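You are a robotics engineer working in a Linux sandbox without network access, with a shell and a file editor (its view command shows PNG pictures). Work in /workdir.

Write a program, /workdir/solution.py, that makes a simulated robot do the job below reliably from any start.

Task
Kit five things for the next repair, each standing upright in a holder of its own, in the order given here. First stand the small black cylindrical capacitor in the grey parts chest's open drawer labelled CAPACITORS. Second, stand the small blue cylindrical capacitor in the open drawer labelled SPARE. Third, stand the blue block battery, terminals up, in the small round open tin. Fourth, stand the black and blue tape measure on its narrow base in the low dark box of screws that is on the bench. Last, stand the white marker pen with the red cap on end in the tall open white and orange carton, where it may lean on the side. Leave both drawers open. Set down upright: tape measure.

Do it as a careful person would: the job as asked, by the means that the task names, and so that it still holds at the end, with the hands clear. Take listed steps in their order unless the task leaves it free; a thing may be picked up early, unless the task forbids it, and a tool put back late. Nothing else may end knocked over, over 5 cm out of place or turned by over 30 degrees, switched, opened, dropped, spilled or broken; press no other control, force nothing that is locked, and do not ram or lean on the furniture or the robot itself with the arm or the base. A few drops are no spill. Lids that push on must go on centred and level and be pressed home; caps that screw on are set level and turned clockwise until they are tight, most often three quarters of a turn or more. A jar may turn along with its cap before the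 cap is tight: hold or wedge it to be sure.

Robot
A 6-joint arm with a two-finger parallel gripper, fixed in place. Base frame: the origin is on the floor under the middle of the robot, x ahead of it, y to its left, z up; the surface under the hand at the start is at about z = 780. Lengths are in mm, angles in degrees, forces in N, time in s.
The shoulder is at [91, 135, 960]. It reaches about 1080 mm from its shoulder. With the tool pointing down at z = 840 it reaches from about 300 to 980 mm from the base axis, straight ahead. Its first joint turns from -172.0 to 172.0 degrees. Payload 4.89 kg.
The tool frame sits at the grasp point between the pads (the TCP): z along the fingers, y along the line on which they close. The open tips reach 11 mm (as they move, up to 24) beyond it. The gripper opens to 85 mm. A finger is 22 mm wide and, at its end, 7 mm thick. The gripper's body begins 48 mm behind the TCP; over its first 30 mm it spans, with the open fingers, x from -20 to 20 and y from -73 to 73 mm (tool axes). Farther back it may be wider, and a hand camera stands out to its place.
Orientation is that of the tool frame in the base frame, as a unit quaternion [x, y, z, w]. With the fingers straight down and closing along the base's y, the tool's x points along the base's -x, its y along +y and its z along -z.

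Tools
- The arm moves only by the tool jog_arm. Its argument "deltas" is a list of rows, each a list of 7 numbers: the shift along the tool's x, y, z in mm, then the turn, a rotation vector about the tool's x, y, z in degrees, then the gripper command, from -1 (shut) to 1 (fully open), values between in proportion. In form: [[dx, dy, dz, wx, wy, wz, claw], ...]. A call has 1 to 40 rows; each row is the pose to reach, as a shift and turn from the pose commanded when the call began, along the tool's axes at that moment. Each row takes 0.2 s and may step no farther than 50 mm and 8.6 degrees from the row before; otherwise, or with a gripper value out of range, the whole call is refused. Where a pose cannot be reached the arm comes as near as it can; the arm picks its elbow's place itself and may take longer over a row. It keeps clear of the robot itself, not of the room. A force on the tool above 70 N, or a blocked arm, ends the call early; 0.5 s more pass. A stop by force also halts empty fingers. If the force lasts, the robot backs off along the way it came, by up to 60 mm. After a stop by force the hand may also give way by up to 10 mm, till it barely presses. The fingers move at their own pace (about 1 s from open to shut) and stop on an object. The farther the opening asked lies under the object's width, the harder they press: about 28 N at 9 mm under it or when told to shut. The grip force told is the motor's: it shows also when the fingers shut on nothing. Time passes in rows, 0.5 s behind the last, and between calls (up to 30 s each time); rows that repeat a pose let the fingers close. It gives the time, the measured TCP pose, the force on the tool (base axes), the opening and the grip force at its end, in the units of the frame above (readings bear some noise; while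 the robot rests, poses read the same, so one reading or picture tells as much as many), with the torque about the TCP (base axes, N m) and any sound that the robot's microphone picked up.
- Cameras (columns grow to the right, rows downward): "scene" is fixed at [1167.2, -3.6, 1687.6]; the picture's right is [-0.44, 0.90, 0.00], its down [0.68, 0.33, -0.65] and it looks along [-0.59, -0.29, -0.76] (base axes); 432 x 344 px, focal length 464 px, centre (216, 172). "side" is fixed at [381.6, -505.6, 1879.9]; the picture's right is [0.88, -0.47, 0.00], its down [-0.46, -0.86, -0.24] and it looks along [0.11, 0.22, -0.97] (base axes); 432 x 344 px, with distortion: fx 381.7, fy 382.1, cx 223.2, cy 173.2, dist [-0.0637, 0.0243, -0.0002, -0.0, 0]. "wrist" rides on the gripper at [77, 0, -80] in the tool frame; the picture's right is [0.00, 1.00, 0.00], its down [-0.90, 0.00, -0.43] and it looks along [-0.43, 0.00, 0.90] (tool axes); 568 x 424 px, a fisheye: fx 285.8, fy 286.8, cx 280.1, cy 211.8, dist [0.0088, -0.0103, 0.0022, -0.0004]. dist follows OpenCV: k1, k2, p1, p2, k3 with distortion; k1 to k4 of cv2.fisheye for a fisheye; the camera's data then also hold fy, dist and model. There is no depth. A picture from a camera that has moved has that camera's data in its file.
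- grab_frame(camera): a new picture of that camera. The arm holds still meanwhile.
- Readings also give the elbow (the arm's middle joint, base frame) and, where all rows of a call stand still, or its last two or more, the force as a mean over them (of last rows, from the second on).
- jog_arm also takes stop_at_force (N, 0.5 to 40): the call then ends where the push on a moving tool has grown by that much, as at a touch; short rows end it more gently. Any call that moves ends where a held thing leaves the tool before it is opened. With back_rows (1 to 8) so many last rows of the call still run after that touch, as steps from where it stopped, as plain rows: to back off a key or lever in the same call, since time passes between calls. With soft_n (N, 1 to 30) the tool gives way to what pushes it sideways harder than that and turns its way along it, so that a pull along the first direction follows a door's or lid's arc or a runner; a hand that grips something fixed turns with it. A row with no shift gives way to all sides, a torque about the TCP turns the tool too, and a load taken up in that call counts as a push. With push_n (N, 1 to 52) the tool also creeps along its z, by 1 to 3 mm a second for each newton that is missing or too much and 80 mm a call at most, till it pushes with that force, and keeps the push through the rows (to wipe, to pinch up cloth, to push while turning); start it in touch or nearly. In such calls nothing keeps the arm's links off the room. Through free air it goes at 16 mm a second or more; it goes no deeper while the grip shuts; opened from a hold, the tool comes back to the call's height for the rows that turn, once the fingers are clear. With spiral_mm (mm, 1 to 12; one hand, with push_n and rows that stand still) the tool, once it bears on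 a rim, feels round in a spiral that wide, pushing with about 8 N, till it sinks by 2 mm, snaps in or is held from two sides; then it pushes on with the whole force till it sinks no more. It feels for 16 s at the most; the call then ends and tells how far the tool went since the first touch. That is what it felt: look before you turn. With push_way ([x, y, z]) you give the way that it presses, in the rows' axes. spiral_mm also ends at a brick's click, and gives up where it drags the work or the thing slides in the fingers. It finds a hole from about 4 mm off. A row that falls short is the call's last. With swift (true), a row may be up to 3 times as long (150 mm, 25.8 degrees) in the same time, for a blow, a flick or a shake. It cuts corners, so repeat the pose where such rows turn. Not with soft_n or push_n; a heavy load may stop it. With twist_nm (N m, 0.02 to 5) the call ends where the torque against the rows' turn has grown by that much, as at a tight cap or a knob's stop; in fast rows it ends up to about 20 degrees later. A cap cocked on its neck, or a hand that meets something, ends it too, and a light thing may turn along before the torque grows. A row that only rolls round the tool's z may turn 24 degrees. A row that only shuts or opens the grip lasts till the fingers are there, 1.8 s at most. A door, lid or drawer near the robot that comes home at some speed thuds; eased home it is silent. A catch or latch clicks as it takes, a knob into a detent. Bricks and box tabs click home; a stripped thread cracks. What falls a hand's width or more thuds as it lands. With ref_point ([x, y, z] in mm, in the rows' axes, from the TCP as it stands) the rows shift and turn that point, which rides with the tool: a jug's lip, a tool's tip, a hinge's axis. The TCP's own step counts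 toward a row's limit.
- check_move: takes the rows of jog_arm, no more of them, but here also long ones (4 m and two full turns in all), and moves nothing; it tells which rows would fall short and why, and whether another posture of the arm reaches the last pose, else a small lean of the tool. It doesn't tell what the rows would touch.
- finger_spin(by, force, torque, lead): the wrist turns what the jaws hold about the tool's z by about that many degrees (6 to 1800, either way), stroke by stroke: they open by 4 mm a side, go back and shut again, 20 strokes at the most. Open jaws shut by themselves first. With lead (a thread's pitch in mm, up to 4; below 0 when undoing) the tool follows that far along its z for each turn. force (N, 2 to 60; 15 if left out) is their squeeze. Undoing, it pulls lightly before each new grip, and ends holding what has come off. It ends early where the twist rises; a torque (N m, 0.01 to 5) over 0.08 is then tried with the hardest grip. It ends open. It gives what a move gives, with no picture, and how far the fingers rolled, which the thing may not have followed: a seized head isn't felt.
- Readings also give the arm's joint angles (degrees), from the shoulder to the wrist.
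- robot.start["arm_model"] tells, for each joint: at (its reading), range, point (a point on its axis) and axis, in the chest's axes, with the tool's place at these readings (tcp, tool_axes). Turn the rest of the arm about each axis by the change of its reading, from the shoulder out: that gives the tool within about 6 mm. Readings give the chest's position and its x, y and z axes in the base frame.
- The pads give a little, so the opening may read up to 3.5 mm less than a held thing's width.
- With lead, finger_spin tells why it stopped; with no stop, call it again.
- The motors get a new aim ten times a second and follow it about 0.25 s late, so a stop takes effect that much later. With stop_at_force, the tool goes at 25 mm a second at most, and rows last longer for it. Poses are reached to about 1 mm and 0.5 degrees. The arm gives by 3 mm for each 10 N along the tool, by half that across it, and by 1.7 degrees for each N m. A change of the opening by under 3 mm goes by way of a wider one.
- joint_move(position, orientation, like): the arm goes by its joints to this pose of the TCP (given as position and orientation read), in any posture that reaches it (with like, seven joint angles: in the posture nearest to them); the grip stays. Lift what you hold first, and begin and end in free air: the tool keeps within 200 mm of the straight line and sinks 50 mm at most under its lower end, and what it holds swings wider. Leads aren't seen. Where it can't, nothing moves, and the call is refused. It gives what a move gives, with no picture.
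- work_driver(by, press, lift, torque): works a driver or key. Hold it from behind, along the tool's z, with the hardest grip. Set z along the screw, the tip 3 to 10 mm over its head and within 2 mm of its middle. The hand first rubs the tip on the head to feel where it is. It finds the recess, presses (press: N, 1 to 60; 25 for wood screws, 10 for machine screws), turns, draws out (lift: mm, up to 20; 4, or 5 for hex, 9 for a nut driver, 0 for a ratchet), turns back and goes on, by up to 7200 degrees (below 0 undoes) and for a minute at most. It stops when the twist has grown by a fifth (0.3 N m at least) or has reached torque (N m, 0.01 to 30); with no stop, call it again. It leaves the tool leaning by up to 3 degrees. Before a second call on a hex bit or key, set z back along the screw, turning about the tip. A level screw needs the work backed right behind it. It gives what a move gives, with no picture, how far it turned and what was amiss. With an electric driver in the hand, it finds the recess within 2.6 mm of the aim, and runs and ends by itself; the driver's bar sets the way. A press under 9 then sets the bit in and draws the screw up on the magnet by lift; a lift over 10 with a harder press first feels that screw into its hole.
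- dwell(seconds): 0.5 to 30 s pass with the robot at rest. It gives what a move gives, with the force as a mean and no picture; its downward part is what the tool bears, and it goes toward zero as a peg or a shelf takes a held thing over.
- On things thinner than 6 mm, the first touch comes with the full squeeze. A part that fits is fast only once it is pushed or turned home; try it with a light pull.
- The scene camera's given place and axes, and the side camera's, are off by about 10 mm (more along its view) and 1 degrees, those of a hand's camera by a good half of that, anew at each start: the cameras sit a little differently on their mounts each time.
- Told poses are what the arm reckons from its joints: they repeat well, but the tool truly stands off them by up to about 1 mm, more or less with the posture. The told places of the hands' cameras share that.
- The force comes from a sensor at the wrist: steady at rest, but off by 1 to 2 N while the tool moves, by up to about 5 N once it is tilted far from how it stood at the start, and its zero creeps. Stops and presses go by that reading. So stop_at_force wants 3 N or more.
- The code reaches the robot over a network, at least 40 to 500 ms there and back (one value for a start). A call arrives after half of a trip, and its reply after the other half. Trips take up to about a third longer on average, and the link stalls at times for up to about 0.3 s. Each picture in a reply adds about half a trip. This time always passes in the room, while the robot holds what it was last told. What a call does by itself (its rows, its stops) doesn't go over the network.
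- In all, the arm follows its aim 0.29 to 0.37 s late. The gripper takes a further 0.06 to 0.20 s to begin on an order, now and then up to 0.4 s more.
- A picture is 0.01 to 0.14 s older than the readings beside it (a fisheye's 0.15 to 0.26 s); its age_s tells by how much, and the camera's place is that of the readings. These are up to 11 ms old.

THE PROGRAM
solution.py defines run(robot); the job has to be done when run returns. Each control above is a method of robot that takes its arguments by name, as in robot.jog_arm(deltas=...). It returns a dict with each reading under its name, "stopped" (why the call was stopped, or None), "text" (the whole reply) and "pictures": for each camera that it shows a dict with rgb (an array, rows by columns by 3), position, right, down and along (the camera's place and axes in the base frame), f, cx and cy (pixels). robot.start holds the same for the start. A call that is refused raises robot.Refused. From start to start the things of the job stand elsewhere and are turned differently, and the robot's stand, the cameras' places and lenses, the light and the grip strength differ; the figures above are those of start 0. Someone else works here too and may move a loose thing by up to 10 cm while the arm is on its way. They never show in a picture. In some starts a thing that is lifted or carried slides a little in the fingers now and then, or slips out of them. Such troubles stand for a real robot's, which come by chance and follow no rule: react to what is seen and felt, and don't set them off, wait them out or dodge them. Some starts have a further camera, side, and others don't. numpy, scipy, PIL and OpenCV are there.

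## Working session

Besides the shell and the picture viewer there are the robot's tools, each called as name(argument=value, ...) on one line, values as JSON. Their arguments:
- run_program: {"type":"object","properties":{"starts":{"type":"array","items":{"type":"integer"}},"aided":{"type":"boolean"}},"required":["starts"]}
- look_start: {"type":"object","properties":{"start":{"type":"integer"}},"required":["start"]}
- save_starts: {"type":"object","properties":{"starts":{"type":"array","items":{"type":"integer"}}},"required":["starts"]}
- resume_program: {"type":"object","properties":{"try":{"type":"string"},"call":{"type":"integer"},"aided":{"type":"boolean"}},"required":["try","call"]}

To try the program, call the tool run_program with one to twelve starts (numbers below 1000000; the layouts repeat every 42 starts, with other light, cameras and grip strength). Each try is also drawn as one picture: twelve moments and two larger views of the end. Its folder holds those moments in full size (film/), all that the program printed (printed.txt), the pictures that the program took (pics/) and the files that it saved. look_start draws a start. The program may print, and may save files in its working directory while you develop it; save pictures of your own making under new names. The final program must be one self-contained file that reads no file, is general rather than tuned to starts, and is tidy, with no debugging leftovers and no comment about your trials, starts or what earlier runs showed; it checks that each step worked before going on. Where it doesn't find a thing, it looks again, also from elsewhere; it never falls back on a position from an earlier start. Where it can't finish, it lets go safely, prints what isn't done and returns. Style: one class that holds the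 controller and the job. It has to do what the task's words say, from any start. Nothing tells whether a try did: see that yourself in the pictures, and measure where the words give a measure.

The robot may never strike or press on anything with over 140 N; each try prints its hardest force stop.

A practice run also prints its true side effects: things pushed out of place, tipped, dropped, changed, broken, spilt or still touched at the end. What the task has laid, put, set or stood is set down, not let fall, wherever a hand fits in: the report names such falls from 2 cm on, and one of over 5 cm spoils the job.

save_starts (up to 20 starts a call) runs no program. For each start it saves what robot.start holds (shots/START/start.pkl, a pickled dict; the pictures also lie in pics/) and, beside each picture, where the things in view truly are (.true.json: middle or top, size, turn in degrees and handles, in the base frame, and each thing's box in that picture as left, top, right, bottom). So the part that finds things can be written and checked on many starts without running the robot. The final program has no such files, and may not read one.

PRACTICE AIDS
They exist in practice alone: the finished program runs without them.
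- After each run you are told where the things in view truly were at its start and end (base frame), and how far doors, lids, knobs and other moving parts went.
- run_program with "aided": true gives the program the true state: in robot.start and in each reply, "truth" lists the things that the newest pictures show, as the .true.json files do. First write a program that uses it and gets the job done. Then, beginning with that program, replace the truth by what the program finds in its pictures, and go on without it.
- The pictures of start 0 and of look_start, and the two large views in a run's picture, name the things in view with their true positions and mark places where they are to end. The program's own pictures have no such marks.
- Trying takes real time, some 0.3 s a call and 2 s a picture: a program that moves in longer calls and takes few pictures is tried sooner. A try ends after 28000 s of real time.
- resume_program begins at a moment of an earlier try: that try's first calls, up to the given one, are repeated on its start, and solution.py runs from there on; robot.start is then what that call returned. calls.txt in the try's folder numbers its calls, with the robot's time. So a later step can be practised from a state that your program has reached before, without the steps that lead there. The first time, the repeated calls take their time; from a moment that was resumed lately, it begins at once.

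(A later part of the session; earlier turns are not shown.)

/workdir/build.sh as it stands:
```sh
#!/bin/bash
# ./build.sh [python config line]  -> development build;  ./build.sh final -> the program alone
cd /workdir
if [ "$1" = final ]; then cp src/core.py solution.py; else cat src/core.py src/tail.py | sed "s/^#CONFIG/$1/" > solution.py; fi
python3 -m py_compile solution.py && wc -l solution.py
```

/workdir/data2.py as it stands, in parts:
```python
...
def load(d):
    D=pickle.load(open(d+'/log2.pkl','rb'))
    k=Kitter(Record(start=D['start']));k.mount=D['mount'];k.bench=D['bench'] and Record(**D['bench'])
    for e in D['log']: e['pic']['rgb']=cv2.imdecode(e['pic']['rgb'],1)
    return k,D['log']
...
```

```bash
cd /workdir && grep -E "PIC|SWING" runs/038_start161/printed.txt | tail -8; python3 - <<'E'
from data2 import *
k,L=load('runs/038_start161')
I=[i for i,e in enumerate(L) if 'expect' in e['tag']]
ims=[]
for i in I[-2:]:
    e=L[i];print(i,e['pose'],e['true']['marker'])
    ims.append(cv2.resize(e['pic']['rgb'][...,::-1],None,fx=1.3,fy=1.3))
cv2.imwrite('v/a.png',np.hstack(ims))
E
```

```text
  PIC 22 pick
  PIC 23 pick
  PIC 24 expect
  SWING 17 {'name': 'marker pen', 'centre': [634.0, 18.0, 999.0], 'size': [135.0, 20.0, 18.0], 'yaw': -130.0, 'tilt': 99, 'foot_top_z': [930.0, 1067.0]}
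  PIC 25 expect
  PIC 26 look_round
  PIC 27 look_round
  PIC 28 look_round
24 [ 609.61   -9.49 1061.72   48.54   56.91   -0.29] {'name': 'marker pen', 'centre': [634.0, 18.0, 999.0], 'size': [135.0, 20.0, 18.0], 'yaw': -130.0, 'tilt': 99, 'foot_top_z': [930.0, 1067.0]}
25 [ 613.29   -3.71 1012.52   49.45   39.99    0.36] {'name': 'marker pen', 'centre': [625.0, 8.0, 942.0], 'size': [135.0, 20.0, 18.0], 'yaw': 70.0, 'tilt': 90, 'foot_top_z': [874.0, 1010.0]}
```

View /workdir/v/a.png

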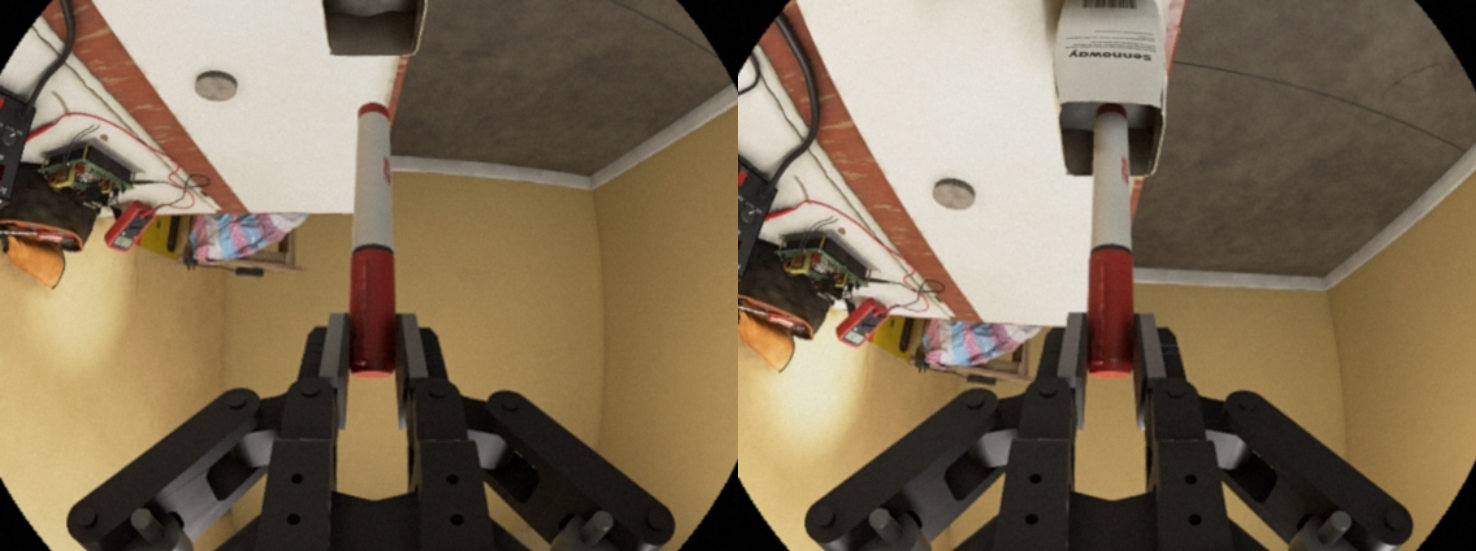

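```bash
cd /workdir && ./build.sh final && cp src/core.py src/core_039.py && python3 -m pyflakes solution.py 2>&1 | head
```

```text
1236 solution.py
python3.13: No module named pyflakes
```

run_program(starts=[204,205,206,207,208,209,210,211,212,213,214,215])

```text
start 204: the program ran to its end; ended at 338 s after 146 calls; force stops 0; side effects: none; picture: runs/039_start204/film.png
truly, at the start (base frame, mm): capacitor middle [607.0, -134.0, 798.0], turned 124.0 degrees; capacitors drawer top [764.0, -537.0, 900.0], turned -135.0 degrees; capacitor middle [368.0, -293.0, 798.0], turned -94.0 degrees; spare drawer top [629.0, -672.0, 900.0], turned -135.0 degrees; block battery middle [507.0, -98.0, 804.0], turned 169.0 degrees; small tin middle [424.0, -160.0, 799.0], turned -18.0 degrees; tape measure middle [702.0, -205.0, 813.0], turned 3.0 degrees; box of wood screws middle [545.0, -383.0, 806.0], turned -157.0 degrees; marker pen middle [876.0, 183.0, 789.0], turned -81.0 degrees; light bulb box middle [479.0, -258.0, 839.0], turned -117.0 degrees; wooden stand middle [1882.0, 661.0, 415.0], turned -76.0 degrees
truly, at the end (base frame, mm): capacitor middle [759.0, -532.0, 919.0], turned 125.0 degrees; capacitors drawer top [764.0, -537.0, 900.0], turned -135.0 degrees; capacitor middle [625.0, -666.0, 919.0], turned -91.0 degrees; spare drawer top [629.0, -672.0, 900.0], turned -135.0 degrees; block battery middle [425.0, -161.0, 806.0], turned 173.0 degrees; small tin middle [423.0, -161.0, 799.0], turned -18.0 degrees; tape measure middle [545.0, -382.0, 816.0], turned 27.0 degrees; box of wood screws middle [545.0, -383.0, 806.0], turned -157.0 degrees; marker pen middle [477.0, -255.0, 850.0], turned -113.0 degrees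; light bulb box middle [479.0, -258.0, 839.0], turned -117.0 degrees; wooden stand middle [1882.0, 661.0, 415.0], turned -76.0 degrees
truly, parts that move: air heat knob turns from 0 (shut) to 270 (open) degrees: 0 at the start, 0 to 0 on the way, 0 at the end; alcohol spray bottle trigger turns from 0 (shut) to 20 (open) degrees: -0 at the start, -0 to -0 on the way, -0 at the end; air flow knob turns from 0 (shut) to 270 (open) degrees: 135 at the start, 135 to 135 on the way, 135 at the end; iron heat knob turns from 0 (shut) to 270 (open) degrees: 0 at the start, 0 to 0 on the way, 0 at the end; capacitors drawer slides from 0 (shut) to 105 (open) mm: 105 at the start, 104.9 to 105 on the way, 104.9 at the end; spare drawer slides from 0 (shut) to 105 (open) mm: 105 at the start, 105 to 105 on the way, 105 at the end; cells drawer slides from 0 (shut) to 105 (open) mm: 0 at the start, 0 to 0 on the way, 0 at the end; resistors drawer slides from 0 (shut) to 105 (open) mm: 0 at the start, 0 to 0 on the way, 0 at the end
Done: black capacitor in CAPACITORS.
Done: blue capacitor in SPARE.
Done: battery in tin.
Done: tape measure in screw box.
Done: marker in carton.

start 205: the program ran to its end; ended at 378 s after 165 calls; force stops 0; side effects: none; picture: runs/039_start205/film.png
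truly, at the start (base frame, mm): capacitor middle [522.0, -140.0, 798.0], turned 29.0 degrees; capacitors drawer top [729.0, -572.0, 900.0], turned -135.0 degrees; capacitor middle [451.0, -462.0, 798.0], turned 142.0 degrees; spare drawer top [594.0, -707.0, 900.0], turned -135.0 degrees; block battery middle [559.0, -123.0, 804.0], turned -87.0 degrees; small tin middle [456.0, -382.0, 799.0], turned 163.0 degrees; tape measure middle [644.0, -55.0, 813.0], turned 134.0 degrees; box of wood screws middle [530.0, -310.0, 806.0], turned -35.0 degrees; marker pen middle [675.0, -168.0, 789.0], turned 43.0 degrees; light bulb box middle [844.0, -54.0, 839.0], turned 80.0 degrees; wooden stand middle [1846.0, 626.0, 415.0], turned -76.0 degrees; paint brush middle [452.0, -586.0, 787.0], turned -47.0 degrees
truly, at the end (base frame, mm): capacitor middle [723.0, -568.0, 919.0], turned -10.0 degrees; capacitors drawer top [729.0, -572.0, 900.0], turned -135.0 degrees; capacitor middle [588.0, -702.0, 919.0], turned 151.0 degrees; spare drawer top [594.0, -707.0, 900.0], turned -135.0 degrees; block battery middle [456.0, -383.0, 806.0], turned -86.0 degrees; small tin middle [456.0, -382.0, 799.0], turned 163.0 degrees; tape measure middle [530.0, -311.0, 816.0], turned 145.0 degrees; box of wood screws middle [530.0, -310.0, 806.0], turned -35.0 degrees; marker pen middle [846.0, -55.0, 850.0], turned -8.0 degrees; light bulb box middle [844.0, -54.0, 839.0], turned 80.0 degrees; wooden stand middle [1846.0, 626.0, 415.0], turned -76.0 degrees; paint brush middle [452.0, -586.0, 787.0], turned -47.0 degrees
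truly, parts that move: air heat knob turns from 0 (shut) to 270 (open) degrees: 0 at the start, 0 to 0 on the way, 0 at the end; air flow knob turns from 0 (shut) to 270 (open) degrees: 135 at the start, 135 to 135 on the way, 135 at the end; iron heat knob turns from 0 (shut) to 270 (open) degrees: 0 at the start, 0 to 0 on the way, 0 at the end; alcohol spray bottle trigger turns from 0 (shut) to 20 (open) degrees: -0 at the start, -0 to -0 on the way, -0 at the end; right bench drawer slides from 0 (shut) to 300 (open) mm: 0 at the start, 0 to 0 on the way, 0 at the end; capacitors drawer slides from 0 (shut) to 105 (open) mm: 105 at the start, 105 to 105 on the way, 105 at the end; spare drawer slides from 0 (shut) to 105 (open) mm: 105 at the start, 105 to 105 on the way, 105 at the end; cells drawer slides from 0 (shut) to 105 (open) mm: 0 at the start, 0 to 0 on the way, 0 at the end
Done: black capacitor in CAPACITORS.
Done: blue capacitor in SPARE.
Done: battery in tin.
Done: tape measure in screw box.
Done: marker in carton.

start 206: the program ran to its end; ended at 354 s after 164 calls; force stops 0; side effects: none; picture: runs/039_start206/film.png
truly, at the start (base frame, mm): capacitor middle [402.0, -421.0, 798.0], turned 37.0 degrees; capacitors drawer top [729.0, -573.0, 900.0], turned -135.0 degrees; capacitor middle [444.0, -314.0, 798.0], turned 165.0 degrees; spare drawer top [594.0, -707.0, 900.0], turned -135.0 degrees; block battery middle [298.0, -342.0, 804.0], turned 27.0 degrees; small tin middle [503.0, -237.0, 799.0], turned -20.0 degrees; tape measure middle [720.0, -9.0, 813.0], turned -31.0 degrees; box of wood screws middle [501.0, -105.0, 806.0], turned 135.0 degrees; marker pen middle [632.0, 62.0, 789.0], turned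 -139.0 degrees; light bulb box middle [595.0, -201.0, 839.0], turned -177.0 degrees; wooden stand middle [1846.0, 626.0, 415.0], turned -76.0 degrees
truly, at the end (base frame, mm): capacitor middle [724.0, -568.0, 919.0], turned 37.0 degrees; capacitors drawer top [729.0, -573.0, 900.0], turned -135.0 degrees; capacitor middle [589.0, -702.0, 919.0], turned 178.0 degrees; spare drawer top [594.0, -707.0, 900.0], turned -135.0 degrees; block battery middle [503.0, -238.0, 806.0], turned 54.0 degrees; small tin middle [503.0, -237.0, 799.0], turned -20.0 degrees; tape measure middle [500.0, -103.0, 816.0], turned -41.0 degrees; box of wood screws middle [501.0, -105.0, 806.0], turned 135.0 degrees; marker pen middle [592.0, -200.0, 850.0], turned -2.0 degrees; light bulb box middle [595.0, -201.0, 839.0], turned -177.0 degrees; wooden stand middle [1846.0, 626.0, 415.0], turned -76.0 degrees
truly, parts that move: air heat knob turns from 0 (shut) to 270 (open) degrees: 0 at the start, 0 to 0 on the way, 0 at the end; air flow knob turns from 0 (shut) to 270 (open) degrees: 135 at the start, 135 to 135 on the way, 135 at the end; air switch turns from -12 (shut) to 12 (open) degrees: -12 at the start, -12 to -12 on the way, -12 at the end; iron heat knob turns from 0 (shut) to 270 (open) degrees: 0 at the start, 0 to 0 on the way, 0 at the end; alcohol spray bottle trigger turns from 0 (shut) to 20 (open) degrees: -0 at the start, -0 to -0 on the way, -0 at the end; right bench drawer slides from 0 (shut) to 300 (open) mm: 0 at the start, 0 to 0 on the way, 0 at the end; capacitors drawer slides from 0 (shut) to 105 (open) mm: 105 at the start, 105 to 105 on the way, 105 at the end; spare drawer slides from 0 (shut) to 105 (open) mm: 105 at the start, 105 to 105 on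 the way, 105 at the end
Done: black capacitor in CAPACITORS.
Trying again: the blue capacitor slipped out of the fingers.
Done: blue capacitor in SPARE.
Done: battery in tin.
Done: tape measure in screw box.
Done: marker in carton.

start 207: the program ran to its end; ended at 365 s after 146 calls; force stops 0; side effects: none; picture: runs/039_start207/film.png
truly, at the start (base frame, mm): capacitor middle [439.0, -285.0, 798.0], turned 141.0 degrees; capacitors drawer top [764.0, -608.0, 900.0], turned -135.0 degrees; capacitor middle [287.0, -421.0, 798.0], turned 101.0 degrees; spare drawer top [629.0, -743.0, 900.0], turned -135.0 degrees; block battery middle [646.0, -212.0, 804.0], turned 110.0 degrees; small tin middle [571.0, -420.0, 799.0], turned -175.0 degrees; tape measure middle [582.0, -169.0, 813.0], turned 143.0 degrees; box of wood screws middle [636.0, -322.0, 806.0], turned 159.0 degrees; marker pen middle [769.0, 40.0, 789.0], turned 58.0 degrees; light bulb box middle [725.0, -118.0, 839.0], turned -110.0 degrees; wooden stand middle [1882.0, 591.0, 415.0], turned -76.0 degrees; paint brush middle [472.0, -606.0, 787.0], turned -47.0 degrees; spare drawer middle [640.0, -753.0, 913.0], slid to 105.0 (shut 0.0, open 105.0)
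truly, at the end (base frame, mm): capacitor middle [759.0, -602.0, 919.0], turned 141.0 degrees; capacitors drawer top [764.0, -608.0, 900.0], turned -135.0 degrees; capacitor middle [623.0, -738.0, 919.0], turned 101.0 degrees; spare drawer top [629.0, -743.0, 900.0], turned -135.0 degrees; block battery middle [572.0, -420.0, 806.0], turned 106.0 degrees; small tin middle [572.0, -420.0, 799.0], turned -174.0 degrees; tape measure middle [636.0, -321.0, 816.0], turned 160.0 degrees; box of wood screws middle [637.0, -322.0, 806.0], turned 159.0 degrees; marker pen middle [723.0, -121.0, 850.0], turned 73.0 degrees; light bulb box middle [725.0, -118.0, 839.0], turned -110.0 degrees; wooden stand middle [1882.0, 591.0, 415.0], turned -76.0 degrees; paint brush middle [472.0, -606.0, 787.0], turned -47.0 degrees; spare drawer middle [640.0, -753.0, 913.0], slid to 105.0 (shut 0.0, open 105.0)
truly, parts that move: spare drawer slides from 0 (shut) to 105 (open) mm: 105 at the start, 104.9 to 105 on the way, 105 at the end; air heat knob turns from 0 (shut) to 270 (open) degrees: 0 at the start, 0 to 0 on the way, 0 at the end; air flow knob turns from 0 (shut) to 270 (open) degrees: 135 at the start, 135 to 135 on the way, 135 at the end; iron heat knob turns from 0 (shut) to 270 (open) degrees: 0 at the start, 0 to 0 on the way, 0 at the end; alcohol spray bottle trigger turns from 0 (shut) to 20 (open) degrees: -0 at the start, -0 to -0 on the way, -0 at the end; capacitors drawer slides from 0 (shut) to 105 (open) mm: 105 at the start, 104.9 to 105 on the way, 104.9 at the end; cells drawer slides from 0 (shut) to 105 (open) mm: 0 at the start, 0 to 0 on the way, 0 at the end; diodes drawer slides from 0 (shut) to 105 (open) mm: 0 at the start, 0 to 0 on the way,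 0 at the end
Done: black capacitor in CAPACITORS.
Done: blue capacitor in SPARE.
Done: battery in tin.
Done: tape measure in screw box.
Done: marker in carton.

start 208: the program ran to its end; ended at 314 s after 146 calls; force stops 0; side effects: none; picture: runs/039_start208/film.png
truly, at the start (base frame, mm): capacitor middle [302.0, -234.0, 798.0], turned -155.0 degrees; capacitors drawer top [658.0, -573.0, 900.0], turned -135.0 degrees; capacitor middle [301.0, -335.0, 798.0], turned -176.0 degrees; spare drawer top [523.0, -707.0, 900.0], turned -135.0 degrees; block battery middle [454.0, -117.0, 804.0], turned 2.0 degrees; small tin middle [311.0, -404.0, 799.0], turned 17.0 degrees; tape measure middle [594.0, -273.0, 813.0], turned 75.0 degrees; box of wood screws middle [455.0, -300.0, 806.0], turned -114.0 degrees; marker pen middle [566.0, -170.0, 789.0], turned -143.0 degrees; light bulb box middle [491.0, -30.0, 839.0], turned 112.0 degrees; wooden stand middle [1776.0, 626.0, 415.0], turned -76.0 degrees; air gun hose middle [792.0, -235.0, 811.0]; alcohol spray bottle trigger middle [848.0, -424.0, 960.0], turned to -0.0 degrees (shut 0.0, open 20.0); iron cord middle [736.0, -327.0, 788.0]; charging plug middle [581.0, -436.0, 784.0], turned 150.0 degrees
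truly, at the end (base frame, mm): capacitor middle [652.0, -567.0, 919.0], turned -158.0 degrees; capacitors drawer top [658.0, -573.0, 900.0], turned -135.0 degrees; capacitor middle [519.0, -702.0, 919.0], turned 180.0 degrees; spare drawer top [523.0, -707.0, 900.0], turned -135.0 degrees; block battery middle [312.0, -405.0, 806.0], turned -1.0 degrees; small tin middle [311.0, -404.0, 799.0], turned 17.0 degrees; tape measure middle [455.0, -298.0, 816.0], turned 65.0 degrees; box of wood screws middle [455.0, -300.0, 806.0], turned -114.0 degrees; marker pen middle [490.0, -27.0, 850.0], turned 17.0 degrees; light bulb box middle [491.0, -30.0, 839.0], turned 112.0 degrees; wooden stand middle [1776.0, 626.0, 415.0], turned -76.0 degrees; air gun hose middle [792.0, -235.0, 811.0]; alcohol spray bottle trigger middle [848.0, -424.0, 960.0], turned to -0.0 degrees (shut 0.0, open 20.0); iron cord middle [736.0, -327.0, 788.0]; charging plug middle [581.0, -436.0, 784.0], turned 150.0 degrees
truly, parts that move: alcohol spray bottle trigger turns from 0 (shut) to 20 (open) degrees: -0 at the start, -0 to -0 on the way, -0 at the end; left bench drawer slides from 0 (shut) to 300 (open) mm: 0 at the start, 0 to 0 on the way, 0 at the end; air flow knob turns from 0 (shut) to 270 (open) degrees: 135 at the start, 135 to 135 on the way, 135 at the end; air heat knob turns from 0 (shut) to 270 (open) degrees: 0 at the start, 0 to 0 on the way, 0 at the end; iron heat knob turns from 0 (shut) to 270 (open) degrees: 0 at the start, 0 to 0 on the way, 0 at the end; right bench drawer slides from 0 (shut) to 300 (open) mm: 0 at the start, 0 to 0 on the way, 0 at the end; capacitors drawer slides from 0 (shut) to 105 (open) mm: 105 at the start, 105 to 105 on the way, 105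 at the end; spare drawer slides from 0 (shut) to 105 (open) mm: 105 at the start, 105 to 105 on the way, 105 at the end
Done: black capacitor in CAPACITORS.
Done: blue capacitor in SPARE.
Done: battery in tin.
Done: tape measure in screw box.
Done: marker in carton.

start 209: the program ran to its end; ended at 338 s after 145 calls; force stops 0; side effects: none; picture: runs/039_start209/film.png
truly, at the start (base frame, mm): capacitor middle [362.0, -160.0, 798.0], turned -141.0 degrees; capacitors drawer top [729.0, -502.0, 900.0], turned -135.0 degrees; capacitor middle [423.0, -435.0, 798.0], turned -122.0 degrees; spare drawer top [594.0, -637.0, 900.0], turned -135.0 degrees; block battery middle [575.0, 45.0, 804.0], turned 23.0 degrees; small tin middle [252.0, -276.0, 799.0], turned -43.0 degrees; tape measure middle [651.0, 122.0, 813.0], turned 143.0 degrees; box of wood screws middle [559.0, -139.0, 806.0], turned 80.0 degrees; marker pen middle [742.0, 188.0, 789.0], turned -61.0 degrees; light bulb box middle [736.0, -39.0, 839.0], turned -111.0 degrees; wooden stand middle [1846.0, 697.0, 415.0], turned -76.0 degrees; capacitors drawer middle [739.0, -512.0, 913.0], slid to 105.0 (shut 0.0, open 105.0)
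truly, at the end (base frame, mm): capacitor middle [723.0, -497.0, 919.0], turned -141.0 degrees; capacitors drawer top [729.0, -502.0, 900.0], turned -135.0 degrees; capacitor middle [590.0, -631.0, 919.0], turned -121.0 degrees; spare drawer top [594.0, -637.0, 900.0], turned -135.0 degrees; block battery middle [254.0, -277.0, 806.0], turned 25.0 degrees; small tin middle [252.0, -276.0, 799.0], turned -44.0 degrees; tape measure middle [558.0, -139.0, 816.0], turned 79.0 degrees; box of wood screws middle [559.0, -139.0, 806.0], turned 80.0 degrees; marker pen middle [736.0, -38.0, 850.0], turned -16.0 degrees; light bulb box middle [736.0, -39.0, 839.0], turned -111.0 degrees; wooden stand middle [1846.0, 697.0, 415.0], turned -76.0 degrees; capacitors drawer middle [739.0, -512.0, 913.0], slid to 105.0 (shut 0.0, open 105.0)
truly, parts that move: capacitors drawer slides from 0 (shut) to 105 (open) mm: 105 at the start, 105 to 105 on the way, 105 at the end; air heat knob turns from 0 (shut) to 270 (open) degrees: 0 at the start, 0 to 0 on the way, 0 at the end; air flow knob turns from 0 (shut) to 270 (open) degrees: 135 at the start, 135 to 135 on the way, 135 at the end; iron heat knob turns from 0 (shut) to 270 (open) degrees: 0 at the start, 0 to 0 on the way, 0 at the end; alcohol spray bottle trigger turns from 0 (shut) to 20 (open) degrees: -0 at the start, -0 to -0 on the way, -0 at the end; right bench drawer slides from 0 (shut) to 300 (open) mm: 0 at the start, 0 to 0 on the way, 0 at the end; spare drawer slides from 0 (shut) to 105 (open) mm: 105 at the start, 105 to 105 on the way, 105 at the end; cells drawer slides from 0 (shut) to 105 (open) mm: 0 at the start, 0 to 0 on the way, 0 at the end
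Done: black capacitor in CAPACITORS.
Done: blue capacitor in SPARE.
Done: battery in tin.
Done: tape measure in screw box.
Done: marker in carton.

start 210: the program ran to its end; ended at 456 s after 184 calls; force stops 0; side effects: none; picture: runs/039_start210/film.png
truly, at the start (base frame, mm): capacitor middle [433.0, -210.0, 798.0], turned -118.0 degrees; capacitors drawer top [764.0, -537.0, 900.0], turned -135.0 degrees; capacitor middle [461.0, -192.0, 798.0], turned 45.0 degrees; spare drawer top [629.0, -672.0, 900.0], turned -135.0 degrees; block battery middle [452.0, -317.0, 804.0], turned -149.0 degrees; small tin middle [356.0, -383.0, 799.0], turned -104.0 degrees; tape measure middle [584.0, -124.0, 813.0], turned -118.0 degrees; box of wood screws middle [593.0, -310.0, 806.0], turned -38.0 degrees; marker pen middle [676.0, 26.0, 789.0], turned 108.0 degrees; light bulb box middle [665.0, -179.0, 839.0], turned 69.0 degrees; wooden stand middle [1882.0, 661.0, 415.0], turned -76.0 degrees
truly, at the end (base frame, mm): capacitor middle [758.0, -532.0, 919.0], turned -179.0 degrees; capacitors drawer top [764.0, -537.0, 900.0], turned -135.0 degrees; capacitor middle [622.0, -667.0, 919.0], turned 45.0 degrees; spare drawer top [629.0, -672.0, 900.0], turned -135.0 degrees; block battery middle [357.0, -383.0, 806.0], turned -145.0 degrees; small tin middle [356.0, -383.0, 799.0], turned -104.0 degrees; tape measure middle [591.0, -311.0, 816.0], turned -40.0 degrees; box of wood screws middle [593.0, -311.0, 806.0], turned -39.0 degrees; marker pen middle [666.0, -177.0, 850.0], turned 38.0 degrees; light bulb box middle [665.0, -179.0, 839.0], turned 69.0 degrees; wooden stand middle [1882.0, 661.0, 415.0], turned -76.0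 degrees
truly, parts that move: air heat knob turns from 0 (shut) to 270 (open) degrees: 0 at the start, 0 to 0 on the way, 0 at the end; air flow knob turns from 0 (shut) to 270 (open) degrees: 135 at the start, 135 to 135 on the way, 135 at the end; iron heat knob turns from 0 (shut) to 270 (open) degrees: 0 at the start, 0 to 0 on the way, 0 at the end; alcohol spray bottle trigger turns from 0 (shut) to 20 (open) degrees: -0 at the start, -0 to -0 on the way, -0 at the end; right bench drawer slides from 0 (shut) to 300 (open) mm: 0 at the start, 0 to 0 on the way, 0 at the end; capacitors drawer slides from 0 (shut) to 105 (open) mm: 105 at the start, 105 to 105 on the way, 105 at the end; spare drawer slides from 0 (shut) to 105 (open) mm: 105 at the start, 105 to 105 on the way, 105 at the end; cells drawer slides from 0 (shut) to 105 (open) mm: 0 at the start, 0 to 0 on the way, 0 at the end
Done: black capacitor in CAPACITORS.
Done: blue capacitor in SPARE.
Trying again: the battery slipped out of the fingers.
Done: battery in tin.
Done: tape measure in screw box.
Trying again: the marker slipped out of the fingers.
Done: marker in carton.

start 211: the program ran to its end; ended at 479 s after 182 calls; force stops 0; side effects: none; picture: runs/039_start211/film.png
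truly, at the start (base frame, mm): capacitor middle [420.0, -96.0, 798.0], turned -75.0 degrees; capacitors drawer top [658.0, -572.0, 900.0], turned -135.0 degrees; capacitor middle [388.0, -229.0, 798.0], turned -136.0 degrees; spare drawer top [523.0, -707.0, 900.0], turned -135.0 degrees; block battery middle [292.0, -235.0, 804.0], turned 161.0 degrees; small tin middle [380.0, -349.0, 799.0], turned 57.0 degrees; tape measure middle [720.0, 2.0, 813.0], turned 176.0 degrees; box of wood screws middle [532.0, -214.0, 806.0], turned -45.0 degrees; marker pen middle [731.0, 161.0, 789.0], turned 1.0 degrees; light bulb box middle [685.0, -142.0, 839.0], turned 44.0 degrees; wooden stand middle [1775.0, 626.0, 415.0], turned -76.0 degrees
truly, at the end (base frame, mm): capacitor middle [653.0, -567.0, 919.0], turned -57.0 degrees; capacitors drawer top [658.0, -572.0, 900.0], turned -135.0 degrees; capacitor middle [520.0, -702.0, 919.0], turned -136.0 degrees; spare drawer top [523.0, -707.0, 900.0], turned -135.0 degrees; block battery middle [379.0, -348.0, 806.0], turned 164.0 degrees; small tin middle [379.0, -348.0, 799.0], turned 57.0 degrees; tape measure middle [532.0, -215.0, 816.0], turned 135.0 degrees; box of wood screws middle [532.0, -214.0, 806.0], turned -45.0 degrees; marker pen middle [688.0, -142.0, 850.0], turned -140.0 degrees; light bulb box middle [685.0, -142.0, 839.0], turned 44.0 degrees; wooden stand middle [1775.0, 626.0, 415.0], turned -76.0 degrees
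truly, parts that move: alcohol spray bottle trigger turns from 0 (shut) to 20 (open) degrees: -0 at the start, -0 to -0 on the way, -0 at the end; air flow knob turns from 0 (shut) to 270 (open) degrees: 135 at the start, 135 to 135 on the way, 135 at the end; right bench drawer slides from 0 (shut) to 300 (open) mm: 0 at the start, 0 to 0 on the way, 0 at the end; capacitors drawer slides from 0 (shut) to 105 (open) mm: 105 at the start, 104.9 to 105 on the way, 104.9 at the end; spare drawer slides from 0 (shut) to 105 (open) mm: 105 at the start, 105 to 105 on the way, 105 at the end; cells drawer slides from 0 (shut) to 105 (open) mm: 0 at the start, 0 to 0 on the way, 0 at the end; resistors drawer slides from 0 (shut) to 105 (open) mm: 0 at the start, 0 to 0 on the way, 0 at the end; fuses drawer slides from 0 (shut) to 105 (open) mm: 0 at the start, 0 to 0 on the way, 0 at the end
Done: black capacitor in CAPACITORS.
Done: blue capacitor in SPARE.
Trying again: the battery slipped out of the fingers.
Done: battery in tin.
Done: tape measure in screw box.
Done: marker in carton.

start 212: the program ran to its end; ended at 329 s after 147 calls; force stops 0; side effects: none; picture: runs/039_start212/film.png
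truly, at the start (base frame, mm): capacitor middle [587.0, -172.0, 798.0], turned -59.0 degrees; capacitors drawer top [764.0, -537.0, 900.0], turned -135.0 degrees; capacitor middle [348.0, -276.0, 798.0], turned 178.0 degrees; spare drawer top [629.0, -672.0, 900.0], turned -135.0 degrees; block battery middle [632.0, -52.0, 804.0], turned 13.0 degrees; small tin middle [465.0, -412.0, 799.0], turned 170.0 degrees; tape measure middle [405.0, -178.0, 813.0], turned 23.0 degrees; box of wood screws middle [508.0, -259.0, 806.0], turned 51.0 degrees; marker pen middle [743.0, 152.0, 789.0], turned -106.0 degrees; light bulb box middle [682.0, -146.0, 839.0], turned -116.0 degrees; wooden stand middle [1882.0, 661.0, 415.0], turned -76.0 degrees; charging plug middle [687.0, -401.0, 784.0], turned 150.0 degrees; mobile phone middle [647.0, -470.0, 784.0], turned 150.0 degrees
truly, at the end (base frame, mm): capacitor middle [757.0, -532.0, 919.0], turned -61.0 degrees; capacitors drawer top [764.0, -537.0, 900.0], turned -135.0 degrees; capacitor middle [623.0, -666.0, 919.0], turned 177.0 degrees; spare drawer top [629.0, -672.0, 900.0], turned -135.0 degrees; block battery middle [464.0, -411.0, 806.0], turned 16.0 degrees; small tin middle [464.0, -412.0, 799.0], turned 170.0 degrees; tape measure middle [509.0, -260.0, 816.0], turned 50.0 degrees; box of wood screws middle [509.0, -259.0, 806.0], turned 51.0 degrees; marker pen middle [678.0, -145.0, 850.0], turned -111.0 degrees; light bulb box middle [682.0, -146.0, 839.0], turned -116.0 degrees; wooden stand middle [1882.0, 661.0, 415.0], turned -76.0 degrees; charging plug middle [687.0, -401.0, 784.0], turned 150.0 degrees; mobile phone middle [647.0, -470.0, 784.0], turned 150.0 degrees
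truly, parts that move: air heat knob turns from 0 (shut) to 270 (open) degrees: 0 at the start, 0 to 0 on the way, 0 at the end; air flow knob turns from 0 (shut) to 270 (open) degrees: 135 at the start, 135 to 135 on the way, 135 at the end; iron heat knob turns from 0 (shut) to 270 (open) degrees: 0 at the start, 0 to 0 on the way, 0 at the end; air switch turns from -12 (shut) to 12 (open) degrees: -12 at the start, -12 to -12 on the way, -12 at the end; alcohol spray bottle trigger turns from 0 (shut) to 20 (open) degrees: -0 at the start, -0 to -0 on the way, -0 at the end; right bench drawer slides from 0 (shut) to 300 (open) mm: 0 at the start, 0 to 0 on the way, 0 at the end; capacitors drawer slides from 0 (shut) to 105 (open) mm: 105 at the start, 105 to 105 on the way, 105 at the end; spare drawer slides from 0 (shut) to 105 (open) mm: 105 at the start, 104.9 to 105 on the way, 105 at the end
Done: black capacitor in CAPACITORS.
Done: blue capacitor in SPARE.
Done: battery in tin.
Done: tape measure in screw box.
Done: marker in carton.

start 213: the program ran to its end; ended at 403 s after 182 calls; force stops 0; side effects: none; picture: runs/039_start213/film.png
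truly, at the start (base frame, mm): capacitor middle [312.0, -337.0, 798.0], turned 166.0 degrees; capacitors drawer top [693.0, -537.0, 900.0], turned -135.0 degrees; capacitor middle [378.0, -495.0, 798.0], turned -1.0 degrees; spare drawer top [559.0, -672.0, 900.0], turned -135.0 degrees; block battery middle [465.0, -195.0, 804.0], turned -52.0 degrees; small tin middle [288.0, -223.0, 799.0], turned 117.0 degrees; tape measure middle [360.0, -173.0, 813.0], turned 68.0 degrees; box of wood screws middle [374.0, -395.0, 806.0], turned -134.0 degrees; marker pen middle [777.0, 220.0, 789.0], turned -6.0 degrees; light bulb box middle [615.0, -76.0, 839.0], turned 170.0 degrees; wooden stand middle [1811.0, 661.0, 415.0], turned -76.0 degrees; paint brush middle [481.0, -551.0, 787.0], turned -47.0 degrees; spare drawer middle [569.0, -683.0, 913.0], slid to 105.0 (shut 0.0, open 105.0)
truly, at the end (base frame, mm): capacitor middle [689.0, -530.0, 919.0], turned 168.0 degrees; capacitors drawer top [693.0, -537.0, 900.0], turned -135.0 degrees; capacitor middle [553.0, -666.0, 919.0], turned 65.0 degrees; spare drawer top [559.0, -672.0, 900.0], turned -135.0 degrees; block battery middle [289.0, -224.0, 806.0], turned -55.0 degrees; small tin middle [288.0, -223.0, 799.0], turned 118.0 degrees; tape measure middle [424.0, -401.0, 816.0], turned 41.0 degrees; box of wood screws middle [424.0, -404.0, 806.0], turned -138.0 degrees; marker pen middle [617.0, -76.0, 850.0], turned -6.0 degrees; light bulb box middle [615.0, -76.0, 839.0], turned 170.0 degrees; wooden stand middle [1811.0, 661.0, 415.0], turned -76.0 degrees; paint brush middle [481.0, -551.0, 787.0], turned -47.0 degrees; spare drawer middle [569.0, -683.0, 913.0], slid to 105.0 (shut 0.0, open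 105.0)
truly, parts that move: spare drawer slides from 0 (shut) to 105 (open) mm: 105 at the start, 105 to 105 on the way, 105 at the end; air heat knob turns from 0 (shut) to 270 (open) degrees: 0 at the start, 0 to 0 on the way, 0 at the end; air flow knob turns from 0 (shut) to 270 (open) degrees: 135 at the start, 135 to 135 on the way, 135 at the end; iron heat knob turns from 0 (shut) to 270 (open) degrees: 0 at the start, 0 to 0 on the way, 0 at the end; air switch turns from -12 (shut) to 12 (open) degrees: -12 at the start, -12 to -12 on the way, -12 at the end; alcohol spray bottle trigger turns from 0 (shut) to 20 (open) degrees: -0 at the start, -0 to -0 on the way, -0 at the end; right bench drawer slides from 0 (shut) to 300 (open) mm: 0 at the start, 0 to 0 on the way, 0 at the end; capacitors drawer slides from 0 (shut) to 105 (open) mm: 105 at the start, 105 to 105 on the way, 105 at the end
Done: black capacitor in CAPACITORS.
Trying again: the screw box seemed to have moved.
Done: blue capacitor in SPARE.
Done: battery in tin.
Done: tape measure in screw box.
Done: marker in carton.

start 214: the program ran to its end; ended at 373 s after 164 calls; force stops 0; side effects: none; picture: runs/039_start214/film.png
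truly, at the start (base frame, mm): capacitor middle [286.0, -263.0, 798.0], turned -67.0 degrees; capacitors drawer top [693.0, -537.0, 900.0], turned -135.0 degrees; capacitor middle [286.0, -390.0, 798.0], turned 90.0 degrees; spare drawer top [559.0, -672.0, 900.0], turned -135.0 degrees; block battery middle [465.0, -289.0, 804.0], turned -118.0 degrees; small tin middle [306.0, -450.0, 799.0], turned 153.0 degrees; tape measure middle [394.0, -126.0, 813.0], turned 151.0 degrees; box of wood screws middle [534.0, -333.0, 806.0], turned -152.0 degrees; marker pen middle [747.0, 210.0, 789.0], turned -157.0 degrees; light bulb box middle [651.0, -186.0, 839.0], turned -160.0 degrees; wooden stand middle [1811.0, 661.0, 415.0], turned -76.0 degrees; capacitors drawer middle [704.0, -548.0, 913.0], slid to 105.0 (shut 0.0, open 105.0); spare drawer middle [569.0, -683.0, 913.0], slid to 105.0 (shut 0.0, open 105.0); mobile phone middle [576.0, -470.0, 784.0], turned 150.0 degrees; paint brush middle [476.0, -556.0, 787.0], turned -47.0 degrees; charging plug middle [616.0, -401.0, 784.0], turned 150.0 degrees
truly, at the end (base frame, mm): capacitor middle [688.0, -532.0, 919.0], turned -65.0 degrees; capacitors drawer top [693.0, -537.0, 900.0], turned -135.0 degrees; capacitor middle [553.0, -667.0, 919.0], turned 91.0 degrees; spare drawer top [559.0, -672.0, 900.0], turned -135.0 degrees; block battery middle [305.0, -449.0, 806.0], turned -115.0 degrees; small tin middle [306.0, -449.0, 799.0], turned 153.0 degrees; tape measure middle [533.0, -335.0, 816.0], turned -151.0 degrees; box of wood screws middle [534.0, -333.0, 806.0], turned -152.0 degrees; marker pen middle [649.0, -184.0, 850.0], turned -157.0 degrees; light bulb box middle [651.0, -186.0, 839.0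], turned -160.0 degrees; wooden stand middle [1811.0, 661.0, 415.0], turned -76.0 degrees; capacitors drawer middle [704.0, -548.0, 913.0], slid to 104.9 (shut 0.0, open 105.0); spare drawer middle [569.0, -683.0, 913.0], slid to 105.0 (shut 0.0, open 105.0); mobile phone middle [576.0, -470.0, 784.0], turned 150.0 degrees; paint brush middle [476.0, -556.0, 787.0], turned -47.0 degrees; charging plug middle [616.0, -401.0, 784.0], turned 150.0 degrees
truly, parts that move: capacitors drawer slides from 0 (shut) to 105 (open) mm: 105 at the start, 104.9 to 105 on the way, 104.9 at the end; spare drawer slides from 0 (shut) to 105 (open) mm: 105 at the start, 105 to 105 on the way, 105 at the end; air heat knob turns from 0 (shut) to 270 (open) degrees: 0 at the start, 0 to 0 on the way, 0 at the end; air flow knob turns from 0 (shut) to 270 (open) degrees: 135 at the start, 135 to 135 on the way, 135 at the end; air switch turns from -12 (shut) to 12 (open) degrees: -12 at the start, -12 to -12 on the way, -12 at the end; alcohol spray bottle trigger turns from 0 (shut) to 20 (open) degrees: -0 at the start, -0 to -0 on the way, -0 at the end; iron heat knob turns from 0 (shut) to 270 (open) degrees: 0 at the start, 0 to 0 on the way, 0 at the end; iron switch turns from -12 (shut) to 12 (open) degrees: -12 at the start, -12 to -12 on the way, -12 at the end
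Done: black capacitor in CAPACITORS.
Done: blue capacitor in SPARE.
Done: battery in tin.
Done: tape measure in screw box.
Done: marker in carton.

start 215: the program ran to its end; ended at 397 s after 176 calls; force stops 0; side effects: none; picture: runs/039_start215/film.png
truly, at the start (base frame, mm): capacitor middle [473.0, -163.0, 798.0], turned -71.0 degrees; capacitors drawer top [764.0, -608.0, 900.0], turned -135.0 degrees; capacitor middle [337.0, -366.0, 798.0], turned 79.0 degrees; spare drawer top [629.0, -743.0, 900.0], turned -135.0 degrees; block battery middle [390.0, -372.0, 804.0], turned -8.0 degrees; small tin middle [530.0, -322.0, 799.0], turned -91.0 degrees; tape measure middle [552.0, -188.0, 813.0], turned -19.0 degrees; box of wood screws middle [647.0, -282.0, 806.0], turned 49.0 degrees; marker pen middle [665.0, -71.0, 789.0], turned 158.0 degrees; light bulb box middle [779.0, -165.0, 839.0], turned -129.0 degrees; wooden stand middle [1882.0, 591.0, 415.0], turned -76.0 degrees
truly, at the end (base frame, mm): capacitor middle [759.0, -602.0, 919.0], turned -69.0 degrees; capacitors drawer top [764.0, -608.0, 900.0], turned -135.0 degrees; capacitor middle [624.0, -737.0, 919.0], turned 81.0 degrees; spare drawer top [629.0, -743.0, 900.0], turned -135.0 degrees; block battery middle [529.0, -322.0, 806.0], turned -6.0 degrees; small tin middle [530.0, -322.0, 799.0], turned -92.0 degrees; tape measure middle [648.0, -281.0, 816.0], turned 49.0 degrees; box of wood screws middle [647.0, -282.0, 806.0], turned 49.0 degrees; marker pen middle [777.0, -167.0, 850.0], turned 55.0 degrees; light bulb box middle [779.0, -165.0, 839.0], turned -129.0 degrees; wooden stand middle [1882.0, 591.0, 415.0], turned -76.0 degrees
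truly, parts that move: air heat knob turns from 0 (shut) to 270 (open) degrees: 0 at the start, 0 to 0 on the way, 0 at the end; air flow knob turns from 0 (shut) to 270 (open) degrees: 135 at the start, 135 to 135 on the way, 135 at the end; iron heat knob turns from 0 (shut) to 270 (open) degrees: 0 at the start, 0 to 0 on the way, 0 at the end; alcohol spray bottle trigger turns from 0 (shut) to 20 (open) degrees: -0 at the start, -0 to -0 on the way, -0 at the end; capacitors drawer slides from 0 (shut) to 105 (open) mm: 105 at the start, 104.9 to 105 on the way, 104.9 at the end; spare drawer slides from 0 (shut) to 105 (open) mm: 105 at the start, 104.9 to 105 on the way, 104.9 at the end; cells drawer slides from 0 (shut) to 105 (open) mm: 0 at the start, 0 to 0 on the way, 0 at the end; resistors drawer slides from 0 (shut) to 105 (open) mm: 0 at the start, 0 to 0 on the way, 0 at the end
Done: black capacitor in CAPACITORS.
Done: blue capacitor in SPARE.
Done: battery in tin.
Done: tape measure in screw box.
Done: marker in carton.
```

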